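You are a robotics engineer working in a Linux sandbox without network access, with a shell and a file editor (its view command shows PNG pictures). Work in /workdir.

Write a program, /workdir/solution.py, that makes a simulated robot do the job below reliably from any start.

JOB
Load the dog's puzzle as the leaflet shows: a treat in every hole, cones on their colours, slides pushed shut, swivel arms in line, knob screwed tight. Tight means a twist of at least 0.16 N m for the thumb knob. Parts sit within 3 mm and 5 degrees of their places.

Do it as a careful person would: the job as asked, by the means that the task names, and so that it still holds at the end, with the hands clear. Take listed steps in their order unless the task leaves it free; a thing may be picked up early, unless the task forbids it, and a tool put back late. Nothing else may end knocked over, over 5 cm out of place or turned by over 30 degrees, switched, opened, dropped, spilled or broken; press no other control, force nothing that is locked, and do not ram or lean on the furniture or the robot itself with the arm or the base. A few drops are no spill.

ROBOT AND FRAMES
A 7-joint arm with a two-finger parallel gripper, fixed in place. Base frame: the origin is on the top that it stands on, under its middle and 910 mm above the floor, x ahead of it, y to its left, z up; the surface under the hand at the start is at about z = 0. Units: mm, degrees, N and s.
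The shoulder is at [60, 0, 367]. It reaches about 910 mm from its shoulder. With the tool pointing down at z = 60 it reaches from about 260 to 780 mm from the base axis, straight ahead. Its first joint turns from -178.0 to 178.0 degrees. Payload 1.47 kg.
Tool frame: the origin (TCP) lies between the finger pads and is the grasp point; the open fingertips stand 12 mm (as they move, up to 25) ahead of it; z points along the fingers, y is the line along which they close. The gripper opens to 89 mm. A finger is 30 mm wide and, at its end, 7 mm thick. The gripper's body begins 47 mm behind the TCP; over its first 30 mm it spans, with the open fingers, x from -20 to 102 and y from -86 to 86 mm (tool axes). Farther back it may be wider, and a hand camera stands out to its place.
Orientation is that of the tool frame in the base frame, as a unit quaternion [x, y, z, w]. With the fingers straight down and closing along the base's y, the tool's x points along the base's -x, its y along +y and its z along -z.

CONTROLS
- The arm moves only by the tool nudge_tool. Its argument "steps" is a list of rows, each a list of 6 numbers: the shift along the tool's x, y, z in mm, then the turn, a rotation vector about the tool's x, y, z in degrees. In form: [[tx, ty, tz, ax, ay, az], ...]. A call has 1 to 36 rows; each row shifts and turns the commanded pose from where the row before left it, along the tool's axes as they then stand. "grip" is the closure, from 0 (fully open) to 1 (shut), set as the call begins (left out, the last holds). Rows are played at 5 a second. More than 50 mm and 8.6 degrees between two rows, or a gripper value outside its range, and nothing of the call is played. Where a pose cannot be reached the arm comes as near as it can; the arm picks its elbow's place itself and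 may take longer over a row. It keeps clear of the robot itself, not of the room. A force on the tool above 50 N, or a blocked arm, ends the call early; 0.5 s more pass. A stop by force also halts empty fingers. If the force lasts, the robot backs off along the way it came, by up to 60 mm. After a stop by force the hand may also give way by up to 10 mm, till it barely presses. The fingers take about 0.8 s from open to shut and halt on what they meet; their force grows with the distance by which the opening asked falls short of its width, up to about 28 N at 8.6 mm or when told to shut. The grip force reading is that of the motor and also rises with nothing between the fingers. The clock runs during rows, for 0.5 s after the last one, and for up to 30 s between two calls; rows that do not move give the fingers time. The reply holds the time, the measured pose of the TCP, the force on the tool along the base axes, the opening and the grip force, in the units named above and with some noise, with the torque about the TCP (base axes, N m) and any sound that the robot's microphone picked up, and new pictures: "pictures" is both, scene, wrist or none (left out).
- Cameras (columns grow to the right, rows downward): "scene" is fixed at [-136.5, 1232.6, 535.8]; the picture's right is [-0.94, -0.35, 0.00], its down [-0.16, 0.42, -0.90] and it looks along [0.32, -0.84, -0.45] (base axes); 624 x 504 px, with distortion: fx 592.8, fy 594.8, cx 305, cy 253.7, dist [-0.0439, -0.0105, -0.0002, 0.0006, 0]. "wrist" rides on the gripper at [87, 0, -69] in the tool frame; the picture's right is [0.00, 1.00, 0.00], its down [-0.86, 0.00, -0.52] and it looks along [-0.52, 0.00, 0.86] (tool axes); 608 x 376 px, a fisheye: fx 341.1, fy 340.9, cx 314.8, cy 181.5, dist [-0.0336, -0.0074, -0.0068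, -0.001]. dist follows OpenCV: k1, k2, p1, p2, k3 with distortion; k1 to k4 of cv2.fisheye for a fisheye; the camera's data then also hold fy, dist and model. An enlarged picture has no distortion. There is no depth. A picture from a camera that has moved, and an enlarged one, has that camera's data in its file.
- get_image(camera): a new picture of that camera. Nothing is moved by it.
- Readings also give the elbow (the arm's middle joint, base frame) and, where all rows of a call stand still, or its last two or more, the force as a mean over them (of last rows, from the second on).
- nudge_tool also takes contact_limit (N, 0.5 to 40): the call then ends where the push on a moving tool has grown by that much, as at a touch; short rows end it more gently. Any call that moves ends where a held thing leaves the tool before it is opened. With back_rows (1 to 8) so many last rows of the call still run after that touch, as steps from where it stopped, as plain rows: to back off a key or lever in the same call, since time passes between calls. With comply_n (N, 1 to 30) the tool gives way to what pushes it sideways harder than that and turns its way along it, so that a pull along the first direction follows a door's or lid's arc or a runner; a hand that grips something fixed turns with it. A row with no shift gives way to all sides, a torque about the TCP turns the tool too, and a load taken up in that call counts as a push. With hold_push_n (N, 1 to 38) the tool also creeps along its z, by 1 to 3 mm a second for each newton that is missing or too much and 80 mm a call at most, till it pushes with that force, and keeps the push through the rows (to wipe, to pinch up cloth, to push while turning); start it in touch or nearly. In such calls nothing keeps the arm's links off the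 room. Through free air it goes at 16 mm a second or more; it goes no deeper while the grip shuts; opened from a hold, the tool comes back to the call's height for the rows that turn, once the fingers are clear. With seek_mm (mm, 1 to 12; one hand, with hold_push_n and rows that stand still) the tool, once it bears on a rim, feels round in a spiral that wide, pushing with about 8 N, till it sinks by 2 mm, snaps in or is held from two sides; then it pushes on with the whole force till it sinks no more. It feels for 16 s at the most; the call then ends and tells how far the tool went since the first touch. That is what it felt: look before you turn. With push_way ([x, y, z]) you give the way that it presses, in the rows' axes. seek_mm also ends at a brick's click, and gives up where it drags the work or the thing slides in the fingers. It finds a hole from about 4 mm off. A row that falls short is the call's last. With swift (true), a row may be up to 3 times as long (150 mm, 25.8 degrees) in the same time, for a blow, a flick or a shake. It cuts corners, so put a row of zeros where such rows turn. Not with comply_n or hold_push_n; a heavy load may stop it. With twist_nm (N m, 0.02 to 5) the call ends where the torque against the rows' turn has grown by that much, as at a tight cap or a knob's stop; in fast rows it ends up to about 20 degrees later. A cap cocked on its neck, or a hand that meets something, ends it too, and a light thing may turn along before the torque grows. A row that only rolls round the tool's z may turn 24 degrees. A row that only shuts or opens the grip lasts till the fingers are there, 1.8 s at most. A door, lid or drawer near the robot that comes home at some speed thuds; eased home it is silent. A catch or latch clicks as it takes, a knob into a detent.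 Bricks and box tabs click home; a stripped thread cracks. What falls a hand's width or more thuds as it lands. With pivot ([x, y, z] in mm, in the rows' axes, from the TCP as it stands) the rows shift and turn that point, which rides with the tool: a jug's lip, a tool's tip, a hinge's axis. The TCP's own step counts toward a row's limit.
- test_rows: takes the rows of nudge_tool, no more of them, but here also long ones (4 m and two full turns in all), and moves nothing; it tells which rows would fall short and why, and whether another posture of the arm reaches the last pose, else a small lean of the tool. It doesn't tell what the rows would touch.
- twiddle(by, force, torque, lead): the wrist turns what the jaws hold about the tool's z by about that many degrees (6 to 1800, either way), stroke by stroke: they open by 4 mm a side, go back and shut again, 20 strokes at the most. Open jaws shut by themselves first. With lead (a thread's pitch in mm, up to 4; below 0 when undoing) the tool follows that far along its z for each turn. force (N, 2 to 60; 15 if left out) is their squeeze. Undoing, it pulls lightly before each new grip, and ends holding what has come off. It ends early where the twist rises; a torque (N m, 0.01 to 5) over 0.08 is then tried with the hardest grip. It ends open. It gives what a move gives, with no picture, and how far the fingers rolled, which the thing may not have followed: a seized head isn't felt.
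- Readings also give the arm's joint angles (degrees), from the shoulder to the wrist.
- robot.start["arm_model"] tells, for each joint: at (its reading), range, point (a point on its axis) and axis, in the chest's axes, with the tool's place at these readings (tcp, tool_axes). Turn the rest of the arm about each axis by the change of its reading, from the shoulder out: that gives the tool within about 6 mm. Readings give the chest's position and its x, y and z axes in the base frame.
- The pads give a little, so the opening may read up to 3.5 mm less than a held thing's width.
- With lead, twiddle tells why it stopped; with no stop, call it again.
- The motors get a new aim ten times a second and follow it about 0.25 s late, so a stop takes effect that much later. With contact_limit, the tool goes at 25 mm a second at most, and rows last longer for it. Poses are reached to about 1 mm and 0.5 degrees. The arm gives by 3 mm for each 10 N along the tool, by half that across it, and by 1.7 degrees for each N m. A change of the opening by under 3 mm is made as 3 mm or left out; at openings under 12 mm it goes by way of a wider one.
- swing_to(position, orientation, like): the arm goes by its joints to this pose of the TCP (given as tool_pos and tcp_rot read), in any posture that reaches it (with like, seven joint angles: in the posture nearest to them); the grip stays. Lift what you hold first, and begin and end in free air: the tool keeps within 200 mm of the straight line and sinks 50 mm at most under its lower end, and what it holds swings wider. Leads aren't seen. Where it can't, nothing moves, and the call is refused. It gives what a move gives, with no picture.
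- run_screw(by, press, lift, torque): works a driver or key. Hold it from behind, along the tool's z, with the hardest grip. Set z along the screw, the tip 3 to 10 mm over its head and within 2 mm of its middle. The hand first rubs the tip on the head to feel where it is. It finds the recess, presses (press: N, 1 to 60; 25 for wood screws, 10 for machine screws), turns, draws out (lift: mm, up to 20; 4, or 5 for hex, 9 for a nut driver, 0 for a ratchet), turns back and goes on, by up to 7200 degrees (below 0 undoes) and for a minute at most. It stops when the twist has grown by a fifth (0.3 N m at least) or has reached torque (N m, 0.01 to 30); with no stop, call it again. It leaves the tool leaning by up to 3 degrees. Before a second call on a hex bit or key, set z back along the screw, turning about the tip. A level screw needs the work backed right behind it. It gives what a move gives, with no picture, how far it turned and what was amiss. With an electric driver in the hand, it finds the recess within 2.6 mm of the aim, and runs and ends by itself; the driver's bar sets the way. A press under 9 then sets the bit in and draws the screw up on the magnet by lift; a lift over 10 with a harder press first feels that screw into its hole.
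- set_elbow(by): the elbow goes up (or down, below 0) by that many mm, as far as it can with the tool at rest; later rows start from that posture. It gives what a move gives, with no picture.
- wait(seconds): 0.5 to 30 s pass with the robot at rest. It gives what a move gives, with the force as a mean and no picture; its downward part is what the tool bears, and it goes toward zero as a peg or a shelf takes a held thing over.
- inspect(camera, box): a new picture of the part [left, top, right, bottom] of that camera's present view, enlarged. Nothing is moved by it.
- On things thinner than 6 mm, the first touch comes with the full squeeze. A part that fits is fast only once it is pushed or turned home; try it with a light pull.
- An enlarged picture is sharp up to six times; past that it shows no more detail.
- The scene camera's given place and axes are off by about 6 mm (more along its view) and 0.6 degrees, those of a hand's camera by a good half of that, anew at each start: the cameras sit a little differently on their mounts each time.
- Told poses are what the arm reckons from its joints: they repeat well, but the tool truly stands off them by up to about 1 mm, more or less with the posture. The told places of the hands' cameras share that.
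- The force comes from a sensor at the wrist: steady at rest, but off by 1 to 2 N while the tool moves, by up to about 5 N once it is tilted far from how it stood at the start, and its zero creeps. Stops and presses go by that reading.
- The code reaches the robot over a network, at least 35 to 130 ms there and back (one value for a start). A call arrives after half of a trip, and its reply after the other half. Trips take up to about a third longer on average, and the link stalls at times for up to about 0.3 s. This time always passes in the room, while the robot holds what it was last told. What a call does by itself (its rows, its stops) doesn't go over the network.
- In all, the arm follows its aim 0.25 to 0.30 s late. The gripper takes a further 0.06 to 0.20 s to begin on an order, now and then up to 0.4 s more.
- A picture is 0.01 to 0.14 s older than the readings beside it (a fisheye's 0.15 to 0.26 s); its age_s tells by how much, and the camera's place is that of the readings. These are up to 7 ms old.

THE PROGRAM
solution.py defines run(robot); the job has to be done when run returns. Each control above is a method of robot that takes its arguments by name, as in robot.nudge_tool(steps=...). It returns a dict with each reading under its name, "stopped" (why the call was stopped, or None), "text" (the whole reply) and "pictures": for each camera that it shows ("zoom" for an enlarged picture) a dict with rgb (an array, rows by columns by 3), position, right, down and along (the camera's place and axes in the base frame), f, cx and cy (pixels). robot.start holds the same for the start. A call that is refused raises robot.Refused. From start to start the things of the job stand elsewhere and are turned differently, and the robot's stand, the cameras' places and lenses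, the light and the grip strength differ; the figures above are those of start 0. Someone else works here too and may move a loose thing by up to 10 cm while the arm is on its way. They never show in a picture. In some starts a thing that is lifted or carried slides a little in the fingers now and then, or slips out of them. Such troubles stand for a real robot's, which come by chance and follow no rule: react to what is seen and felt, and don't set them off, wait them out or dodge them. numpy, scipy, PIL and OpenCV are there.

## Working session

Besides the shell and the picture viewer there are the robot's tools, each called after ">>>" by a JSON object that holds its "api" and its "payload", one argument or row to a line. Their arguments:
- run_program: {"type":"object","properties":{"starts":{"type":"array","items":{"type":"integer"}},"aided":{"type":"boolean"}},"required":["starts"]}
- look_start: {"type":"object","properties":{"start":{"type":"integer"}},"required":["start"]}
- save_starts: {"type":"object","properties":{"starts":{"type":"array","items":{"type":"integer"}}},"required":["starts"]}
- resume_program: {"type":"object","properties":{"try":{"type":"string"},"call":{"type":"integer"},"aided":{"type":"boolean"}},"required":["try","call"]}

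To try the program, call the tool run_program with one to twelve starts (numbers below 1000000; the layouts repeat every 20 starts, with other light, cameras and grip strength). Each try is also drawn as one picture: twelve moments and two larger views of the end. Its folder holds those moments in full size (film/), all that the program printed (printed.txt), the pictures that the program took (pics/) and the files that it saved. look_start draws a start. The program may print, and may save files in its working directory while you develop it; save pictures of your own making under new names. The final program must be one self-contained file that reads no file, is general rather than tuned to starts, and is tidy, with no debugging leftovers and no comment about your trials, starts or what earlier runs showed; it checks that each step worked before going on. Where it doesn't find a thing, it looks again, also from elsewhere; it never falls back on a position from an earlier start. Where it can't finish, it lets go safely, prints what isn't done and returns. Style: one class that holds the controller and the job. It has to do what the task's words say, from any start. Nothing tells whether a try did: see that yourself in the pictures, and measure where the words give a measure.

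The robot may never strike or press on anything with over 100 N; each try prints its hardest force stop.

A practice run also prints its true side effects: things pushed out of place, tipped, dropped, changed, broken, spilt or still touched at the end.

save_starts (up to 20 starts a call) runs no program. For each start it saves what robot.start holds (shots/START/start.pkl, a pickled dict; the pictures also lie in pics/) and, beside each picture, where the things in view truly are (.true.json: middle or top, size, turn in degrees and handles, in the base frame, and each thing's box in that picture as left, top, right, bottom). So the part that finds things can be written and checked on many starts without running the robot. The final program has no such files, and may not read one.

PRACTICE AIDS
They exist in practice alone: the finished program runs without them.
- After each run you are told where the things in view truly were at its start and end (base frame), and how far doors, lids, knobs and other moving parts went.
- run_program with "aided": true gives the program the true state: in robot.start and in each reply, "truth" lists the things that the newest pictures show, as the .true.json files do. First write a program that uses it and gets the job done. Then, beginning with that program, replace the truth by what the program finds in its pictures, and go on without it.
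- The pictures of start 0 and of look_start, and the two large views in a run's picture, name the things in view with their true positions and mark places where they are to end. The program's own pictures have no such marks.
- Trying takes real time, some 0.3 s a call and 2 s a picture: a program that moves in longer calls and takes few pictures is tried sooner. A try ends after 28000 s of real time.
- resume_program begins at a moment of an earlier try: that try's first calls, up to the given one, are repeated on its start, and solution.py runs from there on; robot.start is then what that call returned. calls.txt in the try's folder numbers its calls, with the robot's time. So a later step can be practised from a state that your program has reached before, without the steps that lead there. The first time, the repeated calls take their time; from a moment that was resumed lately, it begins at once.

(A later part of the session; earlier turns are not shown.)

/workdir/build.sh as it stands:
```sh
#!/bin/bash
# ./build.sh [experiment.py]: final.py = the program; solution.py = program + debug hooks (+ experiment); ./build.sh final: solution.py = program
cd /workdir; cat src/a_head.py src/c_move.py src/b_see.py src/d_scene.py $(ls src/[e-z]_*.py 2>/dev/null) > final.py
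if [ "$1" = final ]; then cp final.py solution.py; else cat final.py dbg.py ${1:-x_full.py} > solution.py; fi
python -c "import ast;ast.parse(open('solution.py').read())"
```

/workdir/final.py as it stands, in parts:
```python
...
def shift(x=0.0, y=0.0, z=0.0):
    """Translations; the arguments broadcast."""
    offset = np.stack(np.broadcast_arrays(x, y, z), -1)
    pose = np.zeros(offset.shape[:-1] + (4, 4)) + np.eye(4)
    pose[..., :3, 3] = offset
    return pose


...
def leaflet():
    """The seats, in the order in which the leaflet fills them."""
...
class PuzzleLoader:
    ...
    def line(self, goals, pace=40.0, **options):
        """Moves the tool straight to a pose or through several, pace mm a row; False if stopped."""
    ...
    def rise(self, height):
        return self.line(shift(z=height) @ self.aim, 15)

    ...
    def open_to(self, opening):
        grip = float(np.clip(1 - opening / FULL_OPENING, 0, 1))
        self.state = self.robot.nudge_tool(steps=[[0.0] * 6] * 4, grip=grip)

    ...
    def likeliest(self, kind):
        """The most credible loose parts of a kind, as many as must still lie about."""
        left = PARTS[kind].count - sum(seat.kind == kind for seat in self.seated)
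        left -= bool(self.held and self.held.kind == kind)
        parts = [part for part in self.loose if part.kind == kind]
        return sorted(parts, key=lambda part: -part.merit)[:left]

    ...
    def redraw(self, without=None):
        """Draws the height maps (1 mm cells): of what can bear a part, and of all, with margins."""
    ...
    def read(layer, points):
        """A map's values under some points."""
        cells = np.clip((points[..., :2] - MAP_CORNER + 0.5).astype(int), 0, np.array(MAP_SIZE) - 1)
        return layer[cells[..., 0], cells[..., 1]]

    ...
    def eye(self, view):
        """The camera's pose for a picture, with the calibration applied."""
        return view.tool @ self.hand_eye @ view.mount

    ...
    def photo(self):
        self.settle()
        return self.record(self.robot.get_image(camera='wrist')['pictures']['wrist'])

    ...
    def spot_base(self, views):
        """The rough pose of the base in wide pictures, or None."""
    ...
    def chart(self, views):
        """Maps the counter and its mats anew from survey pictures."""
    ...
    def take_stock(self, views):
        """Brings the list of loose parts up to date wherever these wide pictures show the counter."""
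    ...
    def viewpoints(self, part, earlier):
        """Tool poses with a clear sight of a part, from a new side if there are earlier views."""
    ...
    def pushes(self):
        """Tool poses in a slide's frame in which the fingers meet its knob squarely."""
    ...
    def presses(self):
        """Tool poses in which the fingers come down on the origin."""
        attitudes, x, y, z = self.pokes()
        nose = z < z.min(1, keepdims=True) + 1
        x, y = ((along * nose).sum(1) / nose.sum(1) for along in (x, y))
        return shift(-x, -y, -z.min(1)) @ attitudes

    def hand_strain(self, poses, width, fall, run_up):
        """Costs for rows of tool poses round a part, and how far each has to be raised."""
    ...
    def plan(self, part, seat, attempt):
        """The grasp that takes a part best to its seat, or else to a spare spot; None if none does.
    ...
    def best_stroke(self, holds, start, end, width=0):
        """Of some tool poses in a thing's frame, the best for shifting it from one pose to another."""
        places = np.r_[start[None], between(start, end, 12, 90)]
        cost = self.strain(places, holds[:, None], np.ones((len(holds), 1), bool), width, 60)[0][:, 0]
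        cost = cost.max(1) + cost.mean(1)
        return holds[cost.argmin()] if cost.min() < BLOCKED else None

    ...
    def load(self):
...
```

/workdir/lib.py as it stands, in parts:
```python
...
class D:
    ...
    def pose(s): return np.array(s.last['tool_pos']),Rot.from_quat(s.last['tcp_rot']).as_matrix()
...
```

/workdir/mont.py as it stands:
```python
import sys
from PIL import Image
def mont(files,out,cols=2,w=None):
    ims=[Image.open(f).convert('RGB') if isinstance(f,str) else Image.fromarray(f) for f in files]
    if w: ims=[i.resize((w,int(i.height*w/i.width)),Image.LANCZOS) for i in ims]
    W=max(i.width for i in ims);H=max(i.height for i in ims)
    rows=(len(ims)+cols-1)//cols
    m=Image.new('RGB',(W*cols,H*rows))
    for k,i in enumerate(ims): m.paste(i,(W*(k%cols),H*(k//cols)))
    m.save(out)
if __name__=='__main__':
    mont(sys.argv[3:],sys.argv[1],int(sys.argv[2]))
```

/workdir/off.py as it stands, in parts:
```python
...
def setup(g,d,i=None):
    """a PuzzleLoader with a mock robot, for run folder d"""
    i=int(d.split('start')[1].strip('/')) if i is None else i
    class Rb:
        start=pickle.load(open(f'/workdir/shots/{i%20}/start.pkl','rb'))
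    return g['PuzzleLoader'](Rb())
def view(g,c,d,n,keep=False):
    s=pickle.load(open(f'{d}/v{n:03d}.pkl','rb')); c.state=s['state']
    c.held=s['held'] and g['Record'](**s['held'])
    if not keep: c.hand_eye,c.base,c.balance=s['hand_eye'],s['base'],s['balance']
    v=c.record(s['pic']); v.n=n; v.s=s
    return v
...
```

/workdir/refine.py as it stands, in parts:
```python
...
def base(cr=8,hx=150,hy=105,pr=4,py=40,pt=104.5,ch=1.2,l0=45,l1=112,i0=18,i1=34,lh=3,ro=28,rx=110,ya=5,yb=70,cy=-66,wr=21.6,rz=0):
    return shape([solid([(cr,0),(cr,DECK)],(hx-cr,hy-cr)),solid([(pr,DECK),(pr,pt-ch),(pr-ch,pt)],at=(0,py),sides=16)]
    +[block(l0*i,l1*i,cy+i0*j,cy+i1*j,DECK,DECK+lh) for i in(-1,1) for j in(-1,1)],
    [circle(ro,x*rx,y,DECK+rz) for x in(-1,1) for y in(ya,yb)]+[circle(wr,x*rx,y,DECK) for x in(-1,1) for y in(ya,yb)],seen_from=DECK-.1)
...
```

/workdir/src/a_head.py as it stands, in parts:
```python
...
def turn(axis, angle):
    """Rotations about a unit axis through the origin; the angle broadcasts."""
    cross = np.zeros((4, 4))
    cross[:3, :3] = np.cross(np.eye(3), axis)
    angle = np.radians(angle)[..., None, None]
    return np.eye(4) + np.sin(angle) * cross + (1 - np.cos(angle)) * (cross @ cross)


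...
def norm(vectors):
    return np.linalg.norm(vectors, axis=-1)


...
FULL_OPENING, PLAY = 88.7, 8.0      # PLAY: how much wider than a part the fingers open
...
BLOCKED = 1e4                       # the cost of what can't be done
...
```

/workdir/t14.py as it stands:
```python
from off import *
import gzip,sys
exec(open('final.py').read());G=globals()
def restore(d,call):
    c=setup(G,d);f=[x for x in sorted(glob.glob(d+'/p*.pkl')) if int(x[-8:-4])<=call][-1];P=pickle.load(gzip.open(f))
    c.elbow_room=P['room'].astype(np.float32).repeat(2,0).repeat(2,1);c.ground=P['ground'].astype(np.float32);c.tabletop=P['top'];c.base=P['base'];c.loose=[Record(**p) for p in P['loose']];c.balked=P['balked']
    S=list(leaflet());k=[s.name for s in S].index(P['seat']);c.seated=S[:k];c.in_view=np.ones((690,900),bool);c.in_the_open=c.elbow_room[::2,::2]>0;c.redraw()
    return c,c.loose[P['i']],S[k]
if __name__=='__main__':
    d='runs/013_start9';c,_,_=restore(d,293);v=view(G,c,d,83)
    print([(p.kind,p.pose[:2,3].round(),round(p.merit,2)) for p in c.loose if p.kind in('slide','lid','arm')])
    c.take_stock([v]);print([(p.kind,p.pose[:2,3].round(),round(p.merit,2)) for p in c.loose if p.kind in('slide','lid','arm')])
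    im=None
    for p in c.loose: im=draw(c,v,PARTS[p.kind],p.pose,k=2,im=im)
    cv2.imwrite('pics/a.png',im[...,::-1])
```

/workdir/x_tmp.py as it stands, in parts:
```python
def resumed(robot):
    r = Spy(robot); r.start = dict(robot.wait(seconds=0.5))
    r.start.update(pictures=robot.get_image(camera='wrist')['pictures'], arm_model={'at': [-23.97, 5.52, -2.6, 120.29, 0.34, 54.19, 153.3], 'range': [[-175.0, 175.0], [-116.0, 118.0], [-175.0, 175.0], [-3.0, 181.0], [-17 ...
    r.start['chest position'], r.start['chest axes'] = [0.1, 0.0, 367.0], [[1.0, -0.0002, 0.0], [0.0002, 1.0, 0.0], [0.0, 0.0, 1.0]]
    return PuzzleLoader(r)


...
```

```bash
cd /workdir; df -h . | tail -1; du -sh runs; ls runs/028_start20 runs/028_start26 2>&1 | head -8; python sum.py 028 300 | sed 's/held:v\([0-9]*\)=[.0-9]* \(held:v\1=[.0-9]* \)*/held:v\1 /g'
```

```text
/dev/vda        252G   17G   65G  20% /
15G	runs
runs/028_start20:
log.txt
pics
printed.txt
solution.py
v000.pkl
v001.pkl
v002.pkl
== 028_start20 
== 028_start21 The puzzle is loaded. | 2040.5 s 1023 calls 260 cpu {'straight': 299, 'glide': 192, 'swing': 461}
  L241 right slide #346: low-
  L293 blue cone #406: SLIP#426 LEG- trav- lineup- seat:v111=.49 seat:v113=.49 seat:v115=.52 MISFITinf LOOK meas:v130=.53 meas:v132=.53 cost195 refused aside+ seat:v141=.49 seat:v143=.52 MISFIT1.83 low-
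  L498 lower tarm #704: low- low- low-
== 028_start25 The puzzle is loaded. | 1764.8 s 921 calls 246 cpu {'straight': 199, 'glide': 137, 'swing': 396}
  L103 t red cone #170: pick:v52=.05 pick-
  L536 left t upper arm #711: meas:v188=.57 lineup-
  L576 right t upper arm #760: meas:v202=.78 cost169 aside+ cost81 refused held:v213 held:v213=.20
== 028_start26 
== 028_start30 The puzzle is loaded. | 1680.0 s 861 calls 221 cpu {'straight': 149, 'glide': 158, 'swing': 400}
  L165 t right slide #250: SLIP#270 held:v76 held:v76=.46
  L474 right t lower arm #623: held:v169=.36
  L568 right t upper arm #737: SLIP#758
== 028_start33 Not done: treat under the red cone | 2302.8 s 1248 calls 321 cpu {'straight': 286, 'glide': 219, 'swing': 626}
  L103 t red cone #172: pick:v53=.11 pick- THUD#210 SLIP#213 lineup- MISFIT1.93 NUDGE MISFIT1.94 NUDGE MISFIT1.94 NOPLAN NUDGE MISFIT1.94 NOPLAN NUDGE MISFIT1.94 NOPLAN NUDGE MISFIT1.94
  L230 t left slide #308: seat:v109=.49 seat:v111=.52 seat:v113=.54 MISFITinf
  L272 t right slide #358: seat:v125=.46 seat:v127=.58 seat:v129=.48 MISFITinf THUD#396 LEG- trav- lineup- seat:v136=.67 seat:v138=.57 seat:v140=.53 MISFITinf LOOK
  L347 left slide #480: meas:v165=.35 meas:v167=.31 study-
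  L435 blue cone #602: SLIP#623 LEG- trav- lineup- seat:v199=.54 seat:v201=.45 seat:v203=.56 MISFITinf LOOK cost72 base:v223=.70
  L499 green cone #714: held:v232 lineup- lineup-
  L628 lower tarm #858: held:v265 held:v265=.25
  L665 left t lower arm #895: seat:v269=.70 seat:v271=.44 seat:v273=.47 MISFITinf
  L707 right t lower arm #942: seat:v285=.50 seat:v287=.47 seat:v289=.42 MISFITinf
  L749 upper tarm #990: low- low-
  L791 left t upper arm #1038: seat:v312=.65 seat:v314=.37 seat:v316=.62 MISFITinf
  L833 right t upper arm #1087: seat:v328=.51 seat:v330=.45 seat:v332=.53 MISFITinf held:v340=.67
  L877 lid #1143: low- low- low- low-
== 028_start35 The puzzle is loaded. | 2050.5 s 1145 calls 295 cpu {'straight': 210, 'glide': 172, 'swing': 546}
  L11 t blue cone #61: SLIP#83 SLIP#84 LEG- trav- lineup- seat:v25=.58 seat:v27=.62 seat:v29=.47 MISFITinf LOOK
  L77 t green cone #179: seat:v52=.43 seat:v54=.56 seat:v56=.47 MISFITinf pick:v61=.06 pick- seat:v63=.63 seat:v65=.58 seat:v67=.46 MISFITinf
  L138 t yellow cone #257: seat:v79=.57 seat:v81=.54 seat:v83=.56 MISFITinf
  L180 t red cone #312: seat:v95=.58 seat:v97=.40 seat:v99=.63 MISFITinf
  L222 t left slide #361: seat:v111=.58 seat:v113=.62 seat:v115=.50 MISFITinf
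  L264 t right slide #411: seat:v127=.60 seat:v129=.53 seat:v131=.47 MISFITinf SLIP#454 lineup-
  L300 left slide #457: held:v147 low-
  L354 right slide #516: low-
  L565 left t lower arm #778: seat:v218=.66 seat:v220=.42 seat:v222=.55 MISFITinf
  L607 right t lower arm #827: seat:v234=.48 seat:v236=.45 seat:v238=.49 MISFITinf
  L649 upper tarm #879: low-
  L680 left t upper arm #917: seat:v259=.69 seat:v261=.42 seat:v263=.62 MISFITinf
  L722 right t upper arm #966: seat:v275=.62 seat:v277=.46 seat:v279=.58 MISFITinf meas:v283=.56 low- pick- seat:v288=.42 seat:v290=.56 seat:v292=.48 MISFITinf
== 028_start36 
== 028_start37 Not done: right treat in the upper arm, lid, knob | 2406.2 s 1451 calls 362 cpu {'straight': 230, 'glide': 242, 'swing': 801}
  L11 t blue cone #58: SLIP#76 seat:v25=.58 seat:v27=.58 seat:v29=.59 MISFITinf LOOK THUD#93 meas:v44=.68 pick:v45=.68
  L70 t green cone #161: seat:v52=.53 seat:v54=.54 seat:v56=.52 MISFITinf
  L112 t yellow cone #209: seat:v68=.50 seat:v70=.54 seat:v72=.58 MISFITinf
  L154 t red cone #261: seat:v84=.51 seat:v86=.52 seat:v88=.50 MISFITinf
  L196 t left slide #306: seat:v100=.49 seat:v102=.43 seat:v104=.56 MISFITinf
  L238 t right slide #358: seat:v116=.52 seat:v118=.52 seat:v120=.45 MISFITinf
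  L521 left t lower arm #726: seat:v205=.59 seat:v207=.42 seat:v209=.52 MISFITinf
  L563 right t lower arm #775: seat:v221=.45 seat:v223=.48 seat:v225=.53 MISFITinf SLIP#812 pick- seat:v232=.57 seat:v234=.50 seat:v236=.48 MISFITinf SLIP#856 seat:v243=.43 seat:v245=.48 seat:v247=.45 MISFITinf LOOK THUD#874 NOPLAN NUDGE seat:v264=.43 seat:v266=.54 seat:v268=.47 MISFITinf NOPLAN NUDGE seat:v274=.52 seat:v276=.49 
  L743 left t upper arm #1054: seat:v309=.67 seat:v311=.37 seat:v313=.50 MISFITinf NOPLAN NUDGE seat:v319=.55 seat:v321=.52 seat:v323=.46 MISFITinf cost150 SLIP#1103 pick- seat:v330=.52 seat:v332=.54 seat:v334=.48 MISFITinf meas:v338=.78 cost222 pick:v339=.70 SLIP#1136 held:v340 held:
  L874 right t upper arm #1205: seat:v361=.38 seat:v363=.60 seat:v365=.43 MISFITinf NOPLAN NUDGE seat:v373=.49 seat:v375=.48 MISFITinf NOPLAN NUDGE seat:v381=.46 seat:v383=.54 seat:v385=.53 MISFITinf NOPLAN NUDGE seat:v391=.51 seat:v393=.47 seat:v395=.52 MISFITinf NOPLAN NUDGE seat:v401=.55 seat:v403=.43 seat:v405=.45 MISFITinf NO
== 028_start38 
== 028_start39 The puzzle is loaded. | 2073.3 s 1106 calls 277 cpu {'straight': 210, 'glide': 190, 'swing': 503}
  L41 t green cone #96: pick:v33=.11 pick-
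  L204 left slide #305: held:v91=.44
  L288 blue cone #412: low-
  L329 green cone #463: SLIP#484 LEG- trav- lineup- seat:v126=.48 seat:v128=.40 seat:v130=.42 MISFITinf LOOK cost185 held:v147 refused aside+ seat:v150=.52 seat:v152=.67 seat:v154=.44 MISFIT1.74
  L598 upper tarm #822: THUD#847 LEG- trav- lineup- seat:v220=.40 seat:v222=.32 seat:v224=.40 MISFITinf LOOK
  L660 left t upper arm #929: held:v252 lineup- seat:v258=.69
```

```bash
cd /workdir && for s in 20 26 36 38; do wc -l < runs/028_start$s/log.txt; tail -3 runs/028_start$s/log.txt | cut -c1-170; ls runs/028_start$s | wc -l; done; free -m | head -2; nproc; sed -n '122,165p' runs/028_start33/log.txt | grep -v see_base | cut -c1-180
```

```text
6
  >calibrate [v1,v2,v3,v4,v5,v6,v7,v8] @44.8 #35
    fit calibrate [v11,v12,v13,v14,v15,v16,v17] 0.88 d[-0.5  0.7  0.  -0.   0.  -2. ]
  <calibrate -> True (4.5)
22
4
  . #2 nudge_tool g=0.00 [527.5, -83.3, 419.9] F[-0.2, 0.0, -0.1] w88.8 0.1N   
  leg curved tight False/31 cost 115 4s -> True <[-90.4 413.4 420. ] y110.0 t12.0>
  >calibrate [v1,v2,v3,v4,v5,v6,v7,v8] @41.0 #34
22
6
  >calibrate [v1,v2,v3,v4,v5,v6,v7,v8] @44.2 #37
    fit calibrate [v12,v13,v14,v15,v16,v17,v18] 0.89 d[ 1.2  0.1  0.1  0.   0.  -1.9]
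  <calibrate -> True (4.8)
23
7
  >calibrate [v1,v2,v3,v4,v5,v6,v7,v8] @46.9 #37
    fit calibrate [v12,v13,v14,v15,v16,v17,v18] 0.85 d[-0.3 -2.   0.1 -0.   0.  -0. ]
  <calibrate -> True (102.3)
23
               total        used        free      shared  buff/cache   available
Mem:            3984         393        2829          13        1013        3591
2
  >place treat under the red cone @372.8 #208
    best_put {cost=arr(24,)} -> <[274.2 212.   31.8] y-177.5 t0.0> (0.0)
    >line_up treat under the red cone <[274.2 212.   31.8] y-177.5 t0.0> @372.8 #208
      . #210 swing_to g=-1.00 [270.2, 211.9, 153.0] F[0.1, 0.1, 0.6] w20.2 0.0N  ['heard: thud'] 
      . #213 nudge_tool g=-1.00 [270.6, 212.1, 153.0] F[0.3, 0.2, 0.5] w20.2 0.1N stopped in row 1: the held thing left the tool; the commanded pose is now the measured one  
    <line_up -> None (0.1)
  <place -> None (0.2)
  >check treat under the red cone @379.9 #213
    fit see_seat [v61] 0.90 n9 first 0.49 [-8.   0.8  3.3  9.3 17.9 57.9]
    fit see_seat [v63] 0.93 n9 first 0.48 [-8.2  0.7  3.6  9.5 18.2 57.8]
    fit see_seat [v65] 0.98 n9 first 0.21 [-8.4  0.8  3.6 10.3 17.8 58.1]
  <check -> {kind=treat pose=<[266.5 213.8  21.5] y-30.6 t19.3> merit=2.00 misfit=1.93} (1.0)
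  >nudge {kind=treat pose=<[266.5 213.8  21.5] y-30.6 t19.3> merit=2.00 misfit=1.93} @392.1 #224
    best_stroke arr(1464, 4, 4) <[299.8 214.7  37. ] y0.0 t0.0> <[263.8 213.7  37. ] y0.0 t0.0> -> None (0.5)
    . #225 nudge_tool g=0.91 [267.1, 214.3, 179.2] F[-0.1, 0.1, 0.7] w7.6 0.1N   
  <nudge -> None (0.6)
  >check treat under the red cone @396.0 #225
    fit see_seat [v67] 0.97 n9 first 0.21 [-8.4  0.8  3.6 10.2 17.7 58.1]
    fit see_seat [v69] 0.93 n9 first 0.46 [-8.1  0.6  3.7  9.4 18.2 57.9]
    fit see_seat [v71] 0.95 n9 first 0.4 [-7.8  0.7  3.2  9.1 18.  57.6]
  <check -> {kind=treat pose=<[266.8 213.8  21.2] y-30.9 t19.4> merit=2.00 misfit=1.94} (1.0)
  >nudge {kind=treat pose=<[266.8 213.8  21.2] y-30.9 t19.4> merit=2.00 misfit=1.94} @407.1 #236
    best_stroke arr(1464, 4, 4) <[300.  215.1  36.7] y0.0 t0.0> <[264.  213.7  36.7] y0.0 t0.0> -> None (0.5)
    . #237 nudge_tool g=0.91 [232.0, 212.5, 174.5] F[0.2, 0.1, 0.5] w7.6 0.0N   
  <nudge -> None (0.7)
  >check treat under the red cone @410.4 #237
    fit see_seat [v73] 0.95 n9 first 0.36 [-7.8  0.7  3.2  9.1 18.  57.5]
```

```bash
cd /workdir && dmesg 2>/dev/null | grep -i -E "oom|killed" | tail -5 | cut -c1-200; stat -c '%y %n' runs/028_start*/v000.pkl runs/028_start*/log.txt | sort | cut -c12-19,36- | paste - - ; cat t9.py | head -30
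```

```text
02:39:50 runs/028_start36/v000.pkl	02:39:53 runs/028_start35/v000.pkl
02:39:53 runs/028_start33/v000.pkl	02:39:53 runs/028_start39/v000.pkl
02:40:05 runs/028_start25/v000.pkl	02:40:09 runs/028_start20/v000.pkl
02:40:09 runs/028_start38/v000.pkl	02:40:09 runs/028_start37/v000.pkl
02:40:19 runs/028_start26/v000.pkl	02:40:23 runs/028_start21/v000.pkl
02:40:25 runs/028_start30/v000.pkl	02:40:59 runs/028_start26/log.txt
02:41:10 runs/028_start36/log.txt	02:41:34 runs/028_start20/log.txt
02:59:19 runs/028_start38/log.txt	03:32:08 runs/028_start30/log.txt
03:35:08 runs/028_start25/log.txt	03:39:02 runs/028_start21/log.txt
03:40:47 runs/028_start39/log.txt	03:41:39 runs/028_start35/log.txt
03:44:24 runs/028_start37/log.txt	03:44:50 runs/028_start33/log.txt
"""take_stock on all surveys"""
from off import *
import sys,os
from multiprocessing import Pool
exec(open('final.py').read());G=globals()
NAMES={'dog treat':'treat','slide cover':'slide','red cone':'red','blue cone':'blue','green cone':'green','yellow cone':'yellow'}
def prep(i):
    if isinstance(i,int):
        c=setup(G,f'start{i}');V=load(c,survey(i));c.base=c.spot_base(V)
        f=f'pics/cal{i}.pkl'
        if not os.path.exists(f):
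            near=sorted(V,key=lambda v:norm(c.eye(v)[:3,3]-c.base[:3,3]))[:5]
            b,s=c.fit(BASE,c.base,near,(12,12,8,8,5,5,3,2,1.5,1,1),slack=(30,30,.5,.05,.05,10),calibrate=True);pickle.dump((b,c.hand_eye),open(f,'wb'))
        c.base,c.hand_eye=pickle.load(open(f,'rb'))
        deck=np.array([(x,y,DECK) for x in range(-60,61,6) for y in range(-25,96,6)]);col=c.sample(V,carry(c.base,deck))
        c.balance=np.clip(BASE_TINT*col[1]/col,.7,1.4).astype(np.float32)
    else:
        d='runs/'+i;c=setup(G,d);V=[];n=1
        while True:
            v=view(G,c,d,n);n+=1
            if v.s['loose']: break
            V.append(v)
    c.chart(V);return c,V
def job(i):
    c,V=prep(i);t=time.process_time();c.take_stock(V);t=time.process_time()-t
    T=[(NAMES[t['name']],np.array(t['centre'])) for t in truth(i if isinstance(i,int) else int(i.split('start')[1])) if t['name'] in NAMES]
    s=f'{str(i)[-7:]:>7} {t:.0f}s mat{(c.ground>0).sum()//1000} '
    for k,m in PARTS.items():
        P=sorted([p for p in c.loose if p.kind==k],key=lambda p:-p.merit);TT=[q for n,q in T if n==k]
        miss=[q[:2].astype(int) for q in TT if not any(norm(c.middle(p)[:2]-q[:2])<16 for p in P)]
```

```bash
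cd /workdir && cat > t39.py <<'E'
from off import *
import tracemalloc,resource,gzip
exec(open('final.py').read());G=globals()
rss=lambda:resource.getrusage(0).ru_maxrss//1024
print('rss0',rss())
tracemalloc.start()
def m(n):
    a,b=tracemalloc.get_traced_memory();print(n,'now',a>>20,'peak',b>>20,'rss',rss(),round(time.process_time()));tracemalloc.reset_peak()
d='runs/028_start21';c=setup(G,d);m('init');V=[];n=1
while True:
    v=view(G,c,d,n);n+=1
    if v.s['loose']: break
    V.append(v)
m(f'views{len(V)}');c.spot_base(V);m('spot');c.chart(V);m('chart');c.take_stock(V);m('stock')
del V;m('freed');S=list(leaflet())
for k,s in (('treat',0),('blue',8),('slide',6)):
    p=c.likeliest(k)[0];c.plan(p,S[s],0);m('plan');c.viewpoints(p,[]);m('viewp')
c.best_stroke(c.pushes(),c.base@S[6].pose@shift(x=50),c.base@S[6].pose);m('stroke')
E
python t39.py
```

```text
rss0 92
init now 86 peak 89 rss 173 1
views18 now 101 peak 101 rss 182 1
spot now 160 peak 178 rss 267 3
chart now 163 peak 217 rss 333 4
stock now 281 peak 366 rss 500 17
freed now 91 peak 281 rss 500 17
plan now 91 peak 209 rss 500 20
viewp now 91 peak 104 rss 500 20
plan now 91 peak 212 rss 500 23
viewp now 91 peak 104 rss 500 23
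plan now 91 peak 213 rss 500 24
viewp now 91 peak 104 rss 500 24
stroke now 91 peak 305 rss 518 32
```

```bash
cd /workdir && rm -rf runs/028_start{20,26,36,38} && cat > t40.py <<'E'
from t14 import *
d='runs/028_start33';c,_,seat=restore(d,200);v=view(G,c,d,65);c.held=None
c.loose=[p for p in c.loose if any(norm(p.pose[:3,3]-q['pose'][:3,3])<3 for q in v.s['loose'])];c.redraw()
print([(p.kind,p.pose[:3,3].round(),round(p.merit,2)) for p in c.loose if norm(p.pose[:2,3]-(270,214))<130])
H=c.presses()
for x in (299.8,288,276,263.8):
    cost=c.hand_strain(shift(x,214,37)@H,0,0,0)[0];print(x,(cost<BLOCKED).sum(),cost.min())
print(c.heights[0][450+230:450+331:5,900+214-40:900+214+41:10].T.round())
E
python t40.py; python show.py 028_start33 65:s3 60:l; grep -n "SLIP\|thud\|left the" runs/028_start37/log.txt | cut -c1-120
```

```text
[('lid', array([314., 329.,  -0.]), np.float64(1.12)), ('slide', array([274., 212.,  23.]), np.float64(1.02)), ('treat', array([286., 232.,  34.]), np.float64(1.03)), ('treat', array([271., 232.,  25.]), np.float64(1.04)), ('knob', array([210., 202.,  27.]), np.float64(1.06))]
299.8 813 0.19594697814508777
288 84 88.0
276 0 10000.0
263.8 0 10000.0
[[37. 37. 34. 34. 34. 34. 34. 34. 34. 34. 34. 34. 34. 34. 34. 34. 34. 34. 34. 34. 34.]
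 [37. 37. 34. 34. 34. 34. 34. 34. 34. 34. 34. 34. 34. 34. 34. 34. 34. 34. 34. 34. 34.]
 [37. 37. 34. 34. 34. 34. 34. 30. 30. 30. 30. 30. 34. 34. 34. 34. 34. 34. 34. 34. 34.]
 [37. 37. 34. 34. 34. 30. 30. 30. 51. 51. 30. 30. 30. 34. 34. 34. 34. 34. 24. 24. 24.]
 [34. 34. 34. 34. 34. 30. 30. 30. 51. 51. 51. 30. 30. 30. 34. 34. 34. 34. 24. 24. 34.]
 [34. 34. 34. 34. 34. 30. 30. 41. 41. 41. 30. 30. 30. 34. 34. 34. 34. 34. 24. 24. 24.]
 [34. 34. 34. 34. 34. 34. 41. 41. 41. 41. 41. 34. 34. 34. 34. 34. 34. 34. 34. 34. 24.]
 [34. 34. 34. 34. 34. 34. 34. 34. 41. 34. 34. 34. 34. 34. 34. 34. 34. 34. 34. 34. 34.]
 [ 0.  0.  0.  0.  0.  0.  0.  0.  0.  0.  0.  0.  0.  0. 34. 34. 34. 34. 34. 34. 34.]]
20:    . #76 nudge_tool g=0.78 [364.6, 316.5, 30.2] F[0.0, 0.0, -0.1] w22.9 2.0N stopped in row 4: the held thing left t
36:    . #93 nudge_tool g=0.00 [298.1, -33.0, 171.2] F[-0.1, 0.1, 0.3] w88.7 0.1N  ['heard: thud'] 
583:    . #812 nudge_tool g=0.78 [235.7, 718.2, 30.6] F[0.8, -0.2, 1.3] w28.8 0.1N stopped in row 4: the held thing left
605:    . #856 nudge_tool g=0.78 [536.2, 547.2, 30.3] F[0.9, 0.0, 1.0] w20.5 1.5N stopped in row 4: the held thing left 
621:    . #874 nudge_tool g=0.00 [338.6, 59.6, 191.4] F[0.4, -0.3, 0.9] w88.7 0.0N  ['heard: thud'] 
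782:    . #1103 nudge_tool g=0.78 [140.6, 394.8, 31.3] F[1.2, -0.1, 1.1] w28.8 0.0N stopped in row 4: the held thing lef
804:    . #1136 nudge_tool g=0.78 [159.4, 387.8, 32.2] F[0.5, -0.3, 0.9] w22.3 1.9N stopped in row 4: the held thing lef
```

```bash
cd /workdir && sed -n '18,26p' runs/028_start37/log.txt | cut -c1-150; grep -h "g=0.57\|g=0.86" runs/028*/log.txt | sed 's/.* w\([0-9.]*\) \([0-9.]*\)N.*/\1\/\2/' | tr '\n' ' '; cat x_res.py > x_tmp.py; cat >> x_tmp.py <<'E'

def run(robot):
    c = resumed(robot)
    def show(w):
        c.open_to(w); c.state = robot.wait(seconds=1.5); print(w, c.state['gripper_width'], c.state['grasp_force'], c.state['stopped'], end=' | ')
    for w in (19.5, 29, 18.5, 29, 17.5, 29, 16, 29, 19.5, 29, 13, 29, 0, 29, 19.5, 30): show(w)
    c.rise(60); c.photo()
E
./build.sh x_tmp.py
```

```text
    fit pick [v23] 0.93 d[ 0.8 -0.8 -0.1  0.  -0.  -0. ]
    lower <[365.  316.9  30.6] y32.5 t10.0> -> True (0.0)
    . #76 nudge_tool g=0.78 [364.6, 316.5, 30.2] F[0.0, 0.0, -0.1] w22.9 2.0N stopped in row 4: the held thing left the tool; the commanded pose is no
  <pick -> True (0.2)
  >place treat under the blue cone @121.0 #78
  <place -> None (0.0)
  >check treat under the blue cone @121.0 #78
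    fit see_base [v24] 0.85 d[-0.8 -1.1 -0.4 -0.  -0.   0. ]
    see_base  -> True (0.1)
16.0/16.2 16.0/15.8 41.4/19.3 41.4/19.1 41.4/18.6 41.4/18.8 42.2/18.8 41.4/18.3 46.0/24.9 46.0/24.7 46.0/24.8 16.1/18.1 16.1/18.8 42.0/18.0 41.6/19.1 42.0/18.2 42.0/18.2 45.8/25.0 45.8/24.5 45.8/22.4 16.1/18.6 16.1/18.2 41.2/18.2 42.0/18.3 41.5/18.6 42.0/18.2 46.0/28.0 46.0/27.3 46.0/27.4 15.8/17.9 15.8/17.9 42.1/18.4 41.8/18.1 41.8/18.3 42.1/18.1 41.8/18.1 46.1/24.6 46.1/25.1 46.1/22.2 15.9/17.6 15.9/17.7 41.6/18.6 41.6/18.7 41.6/18.4 41.6/18.4 45.9/22.3 45.9/27.7 45.9/27.9 16.1/18.1 16.1/17.7 41.5/18.1 41.2/18.9 41.5/18.9 41.5/17.6 45.9/28.3 45.9/27.2 16.1/18.1 16.1/18.1 42.1/17.8 42.1/18.5 42.1/18.3 41.1/18.7 42.1/18.5 41.6/18.4 46.0/22.5 46.0/27.7 46.0/27.7 46.0/27.4 
```

>>> {"api": "resume_program", "payload": {
  "try": "028_start37",
  "call": 75
}}

```text
start 37: the program ran to its end; ended at 183 s after 37 calls; force stops 0; side effects: dp treat5 broken; picture: runs/029_start37/film.png
truly, at the start (base frame, mm): dog puzzle base middle [261.0, 110.0, 52.0], turned -77.0 degrees; dog treat middle [261.0, 319.0, 8.0], turned -37.0 degrees; dog treat middle [189.0, 590.0, 18.0], turned -92.0 degrees; dog treat middle [208.0, 334.0, 8.0], turned 94.0 degrees; dog treat middle [239.0, 721.0, 8.0], turned 158.0 degrees; dog treat middle [-12.0, 459.0, 8.0], turned 45.0 degrees; dog treat middle [361.0, 314.0, 8.0], turned -164.0 degrees; dog treat middle [152.0, 393.0, 11.0], turned 84.0 degrees; dog treat middle [31.0, 293.0, 8.0], turned 4.0 degrees; dog treat middle [540.0, 546.0, 8.0], turned -115.0 degrees; dog treat middle [171.0, 688.0, 8.0], turned 1.0 degrees; red cone middle [442.0, 437.0, 35.0], turned -169.0 degrees; yellow cone middle [317.0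, 411.0, 35.0], turned -108.0 degrees; green cone middle [451.0, 154.0, 25.0], turned 131.0 degrees; blue cone middle [404.0, 591.0, 35.0], turned 60.0 degrees; slide cover middle [231.0, -366.0, 14.0], turned -123.0 degrees
truly, at the end (base frame, mm): dog puzzle base middle [261.0, 110.0, 52.0], turned -77.0 degrees; dog treat middle [261.0, 319.0, 8.0], turned -37.0 degrees; dog treat middle [189.0, 590.0, 18.0], turned -92.0 degrees; dog treat middle [208.0, 334.0, 8.0], turned 94.0 degrees; dog treat middle [239.0, 721.0, 8.0], turned 158.0 degrees; dog treat middle [-12.0, 459.0, 8.0], turned 45.0 degrees; dog treat middle [362.0, 313.0, 8.0], turned -163.0 degrees; dog treat middle [152.0, 393.0, 11.0], turned 84.0 degrees; dog treat middle [31.0, 293.0, 8.0], turned 4.0 degrees; dog treat middle [171.0, 688.0, 8.0], turned 1.0 degrees; red cone middle [442.0, 437.0, 35.0], turned -169.0 degrees; yellow cone middle [317.0, 411.0, 35.0], turned -108.0 degrees; green cone middle [451.0, 154.0, 25.0], turned 131.0 degrees; blue cone middle [404.0, 591.0, 35.0], turned 60.0 degrees; slide cover middle [231.0, -366.0, 14.0], turned -123.0 degrees; slide cover middle [475.0, -324.0, 14.0], turned 72.0 degrees
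19.5 19.5 0.2 None | 29 28.8 0.0 None | 18.5 19.2 1.6 None | 29 29.1 0.0 None | 17.5 19.2 4.3 None | 29 28.8 0.0 None | 16 18.9 8.3 None | 29 29.1 0.0 None | 19.5 19.5 0.6 None | 29 29.4 0.0 None | 13 18.3 16.1 None | 29 28.5 0.1 None | 0 15.2 28.2 None | 29 28.8 0.2 None | 19.5 20.1 0.0 None | 30 30.1 0.0 None |
```

```bash
cd /workdir && for d in runs/028*; do echo -n "${d#runs/028_}: "; grep -h "g=0.78" $d/log.txt | sed 's/.* w\([0-9.]*\) \([0-9.]*\)N\( stopped\)\?.*/\1\/\2\3/; s/ stopped/S/' | tr '\n' ' '; echo; done; python - <<'E'
import pickle,glob
for d in sorted(glob.glob('/workdir/runs/028*')):
    W=[]
    for f in sorted(glob.glob(d+'/v*.pkl')):
        s=pickle.load(open(f,'rb'))
        if s['held'] and s['held']['kind']=='treat': W.append(s['state']['gripper_width'])
    print(d[-7:],W[::3])
E
python show.py 028_start37 23:l 24
```

```text
start21: 20.9/3.2 20.9/3.1 21.3/5.1 20.9/3.2 21.3/3.8 21.3/5.3 21.3/3.1 21.3/5.8 21.3/4.0 21.3/5.4 
start25: 21.3/3.3 21.3/3.1 21.3/3.4 21.7/3.3 21.3/4.4 21.3/3.3 21.7/3.8 20.6/3.5 21.3/3.7 20.6/2.6 20.6/2.5 
start30: 21.1/4.5 21.1/5.5 20.8/2.9 20.8/3.9 21.1/3.8 20.4/1.7S 21.1/3.7 21.1/3.8 21.1/4.0 20.8/2.9S 
start33: 21.2/3.2 20.9/2.6 21.2/3.1 21.2/3.1 21.2/3.2 21.2/3.0 21.2/3.1 21.2/3.7 21.2/3.5 21.2/3.6 20.9/2.2 
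start35: 20.8/4.2 21.3/3.8 21.3/4.0 21.6/3.5 20.8/3.8 21.3/4.2 20.8/3.7 21.3/3.9 21.3/3.8 21.3/3.8 21.3/5.1 
start37: 22.9/2.0S 21.1/3.1 21.1/3.9 21.1/3.7 21.1/6.2 20.8/2.2 20.8/2.1 21.1/3.4 28.8/0.1S 20.5/1.5S 20.5/1.6 28.8/0.0S 22.3/1.9S 21.1/4.8 
start39: 20.8/3.5 20.8/3.2 20.8/4.8 21.3/3.6 21.3/4.5 21.3/3.9 21.3/3.4 21.3/3.1 21.6/4.2 20.8/4.0 
start21 [20.9, 20.9, 21.3, 20.9, 21.3, 21.3, 20.9, 21.3, 21.3, 21.3]
start25 [21.3, 21.3, 21.3, 21.7, 21.3, 21.3, 21.7, 20.6, 21.3, 21.3, 20.6, 20.6]
start30 [21.1, 21.1, 20.8, 20.8, 21.1, 20.4, 21.1, 21.1, 21.1, 20.8]
start33 [21.2, 20.9, 21.2, 20.2, 21.2, 21.2, 21.2, 21.2, 21.2, 20.9]
start35 [21.3, 21.3, 21.6, 20.8, 21.3, 20.8, 21.3, 21.3, 21.3, 21.3]
start37 [21.1, 21.1, 21.1, 21.1, 20.8, 20.8, 21.1, 20.5, 20.5, 21.1]
start39 [20.8, 20.8, 20.8, 21.3, 21.3, 21.3, 21.3, 21.3, 21.6, 21.6, 20.8]
```

View /workdir/pics/a.png

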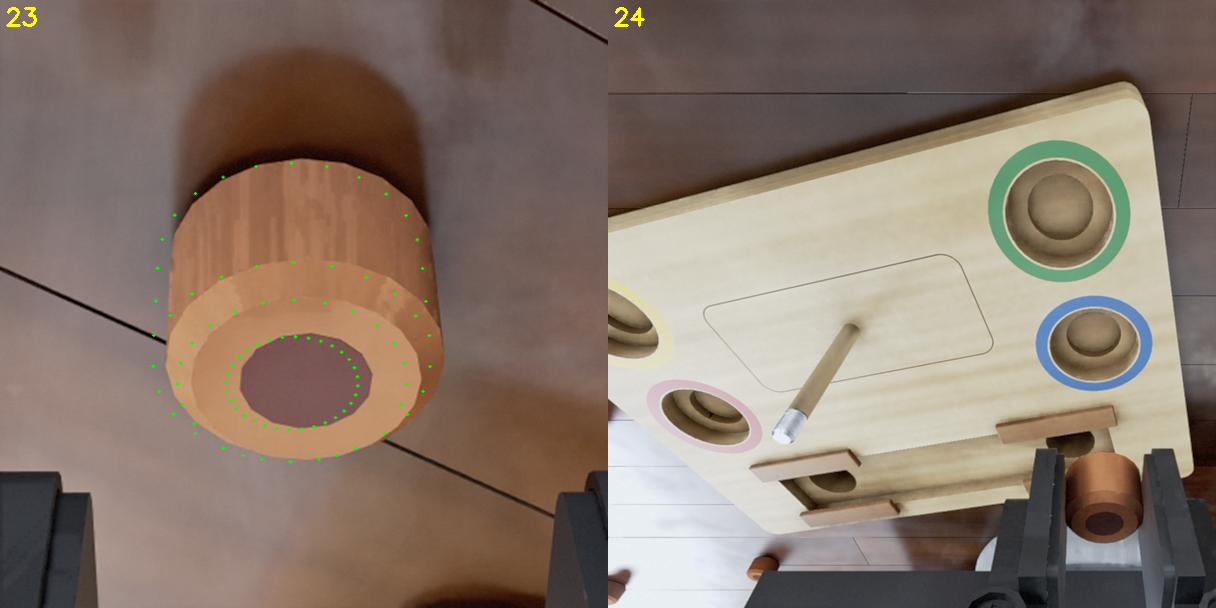

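```bash
cd /workdir && cat x_res.py > x_tmp.py; cat >> x_tmp.py <<'E'

def run(robot):
    c = resumed(robot); home = c.aim
    def show(w):
        s = robot.nudge_tool(steps=[[0.0]*6], grip=1-w/FULL_OPENING); o = f"{s['gripper_width']}/{s['grasp_force']}{'S' if s['stopped'] else ''}"
        s = c.state = robot.wait(seconds=1); print(w, o, f"{s['gripper_width']}/{s['grasp_force']}", end=' | ')
    for name, d in (('same', np.eye(4)), ('deeper', shift(z=2.5)), ('x+3', shift(x=3)), ('x-3', shift(x=-3)), ('roll', turn(Z, 9)), ('roll2', turn(Z, 18)), ('same', np.eye(4))):
        c.line(home @ d); print(name, end=' '); show(19.0); show(29); print()
E
./build.sh x_tmp.py
```

```text
(no output)
```

>>> {"api": "resume_program", "payload": {
  "try": "028_start37",
  "call": 75
}}

```text
start 37: the program ran to its end; ended at 163 s after 37 calls; force stops 0; side effects: none; picture: runs/030_start37/film.png
truly, at the start (base frame, mm): dog puzzle base middle [261.0, 110.0, 52.0], turned -77.0 degrees; dog treat middle [261.0, 319.0, 8.0], turned -37.0 degrees; dog treat middle [189.0, 590.0, 18.0], turned -92.0 degrees; dog treat middle [208.0, 334.0, 8.0], turned 94.0 degrees; dog treat middle [239.0, 721.0, 8.0], turned 158.0 degrees; dog treat middle [-12.0, 459.0, 8.0], turned 45.0 degrees; dog treat middle [361.0, 314.0, 8.0], turned -164.0 degrees; dog treat middle [152.0, 393.0, 11.0], turned 84.0 degrees; dog treat middle [31.0, 293.0, 8.0], turned 4.0 degrees; dog treat middle [540.0, 546.0, 8.0], turned -115.0 degrees; dog treat middle [171.0, 688.0, 8.0], turned 1.0 degrees; red cone middle [442.0, 437.0, 35.0], turned -169.0 degrees; yellow cone middle [317.0, 411.0, 35.0], turned -108.0 degrees; green cone middle [451.0, 154.0, 25.0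], turned 131.0 degrees; blue cone middle [404.0, 591.0, 35.0], turned 60.0 degrees; slide cover middle [231.0, -366.0, 14.0], turned -123.0 degrees
truly, at the end (base frame, mm): dog puzzle base middle [261.0, 110.0, 52.0], turned -77.0 degrees; dog treat middle [261.0, 319.0, 8.0], turned -37.0 degrees; dog treat middle [189.0, 590.0, 18.0], turned -92.0 degrees; dog treat middle [208.0, 334.0, 8.0], turned 94.0 degrees; dog treat middle [239.0, 721.0, 8.0], turned 158.0 degrees; dog treat middle [-12.0, 459.0, 8.0], turned 45.0 degrees; dog treat middle [362.0, 313.0, 8.0], turned -163.0 degrees; dog treat middle [152.0, 393.0, 11.0], turned 84.0 degrees; dog treat middle [31.0, 293.0, 8.0], turned 4.0 degrees; dog treat middle [171.0, 688.0, 8.0], turned 1.0 degrees; red cone middle [442.0, 437.0, 35.0], turned -169.0 degrees; yellow cone middle [317.0, 411.0, 35.0], turned -108.0 degrees; green cone middle [451.0, 154.0, 25.0], turned 131.0 degrees; blue cone middle [404.0, 591.0, 35.0], turned 60.0 degrees; slide cover middle [231.0, -366.0, 14.0], turned -123.0 degrees; slide cover middle [475.0, -324.0, 14.0], turned 72.0 degrees
same 19.0 20.5/3.8 20.5/3.7 | 29 29.1/0.0 29.1/0.1 | 
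deeper 19.0 20.5/5.7 20.5/6.2 | 29 28.8/0.1 28.8/0.1 | 
x+3 19.0 20.5/3.4 20.5/3.7 | 29 29.1/0.0 29.1/0.0 | 
x-3 19.0 20.5/5.8 20.5/5.7 | 29 28.8/0.1 28.8/0.0 | 
roll 19.0 21.1/4.2 21.1/4.1 | 29 28.5/0.0 28.5/0.1 | 
roll2 19.0 21.1/5.8 21.1/5.4 | 29 28.8/0.0 28.8/0.0 | 
same 19.0 20.5/4.3 20.5/4.4 | 29 29.1/0.1 29.1/0.0 |
```

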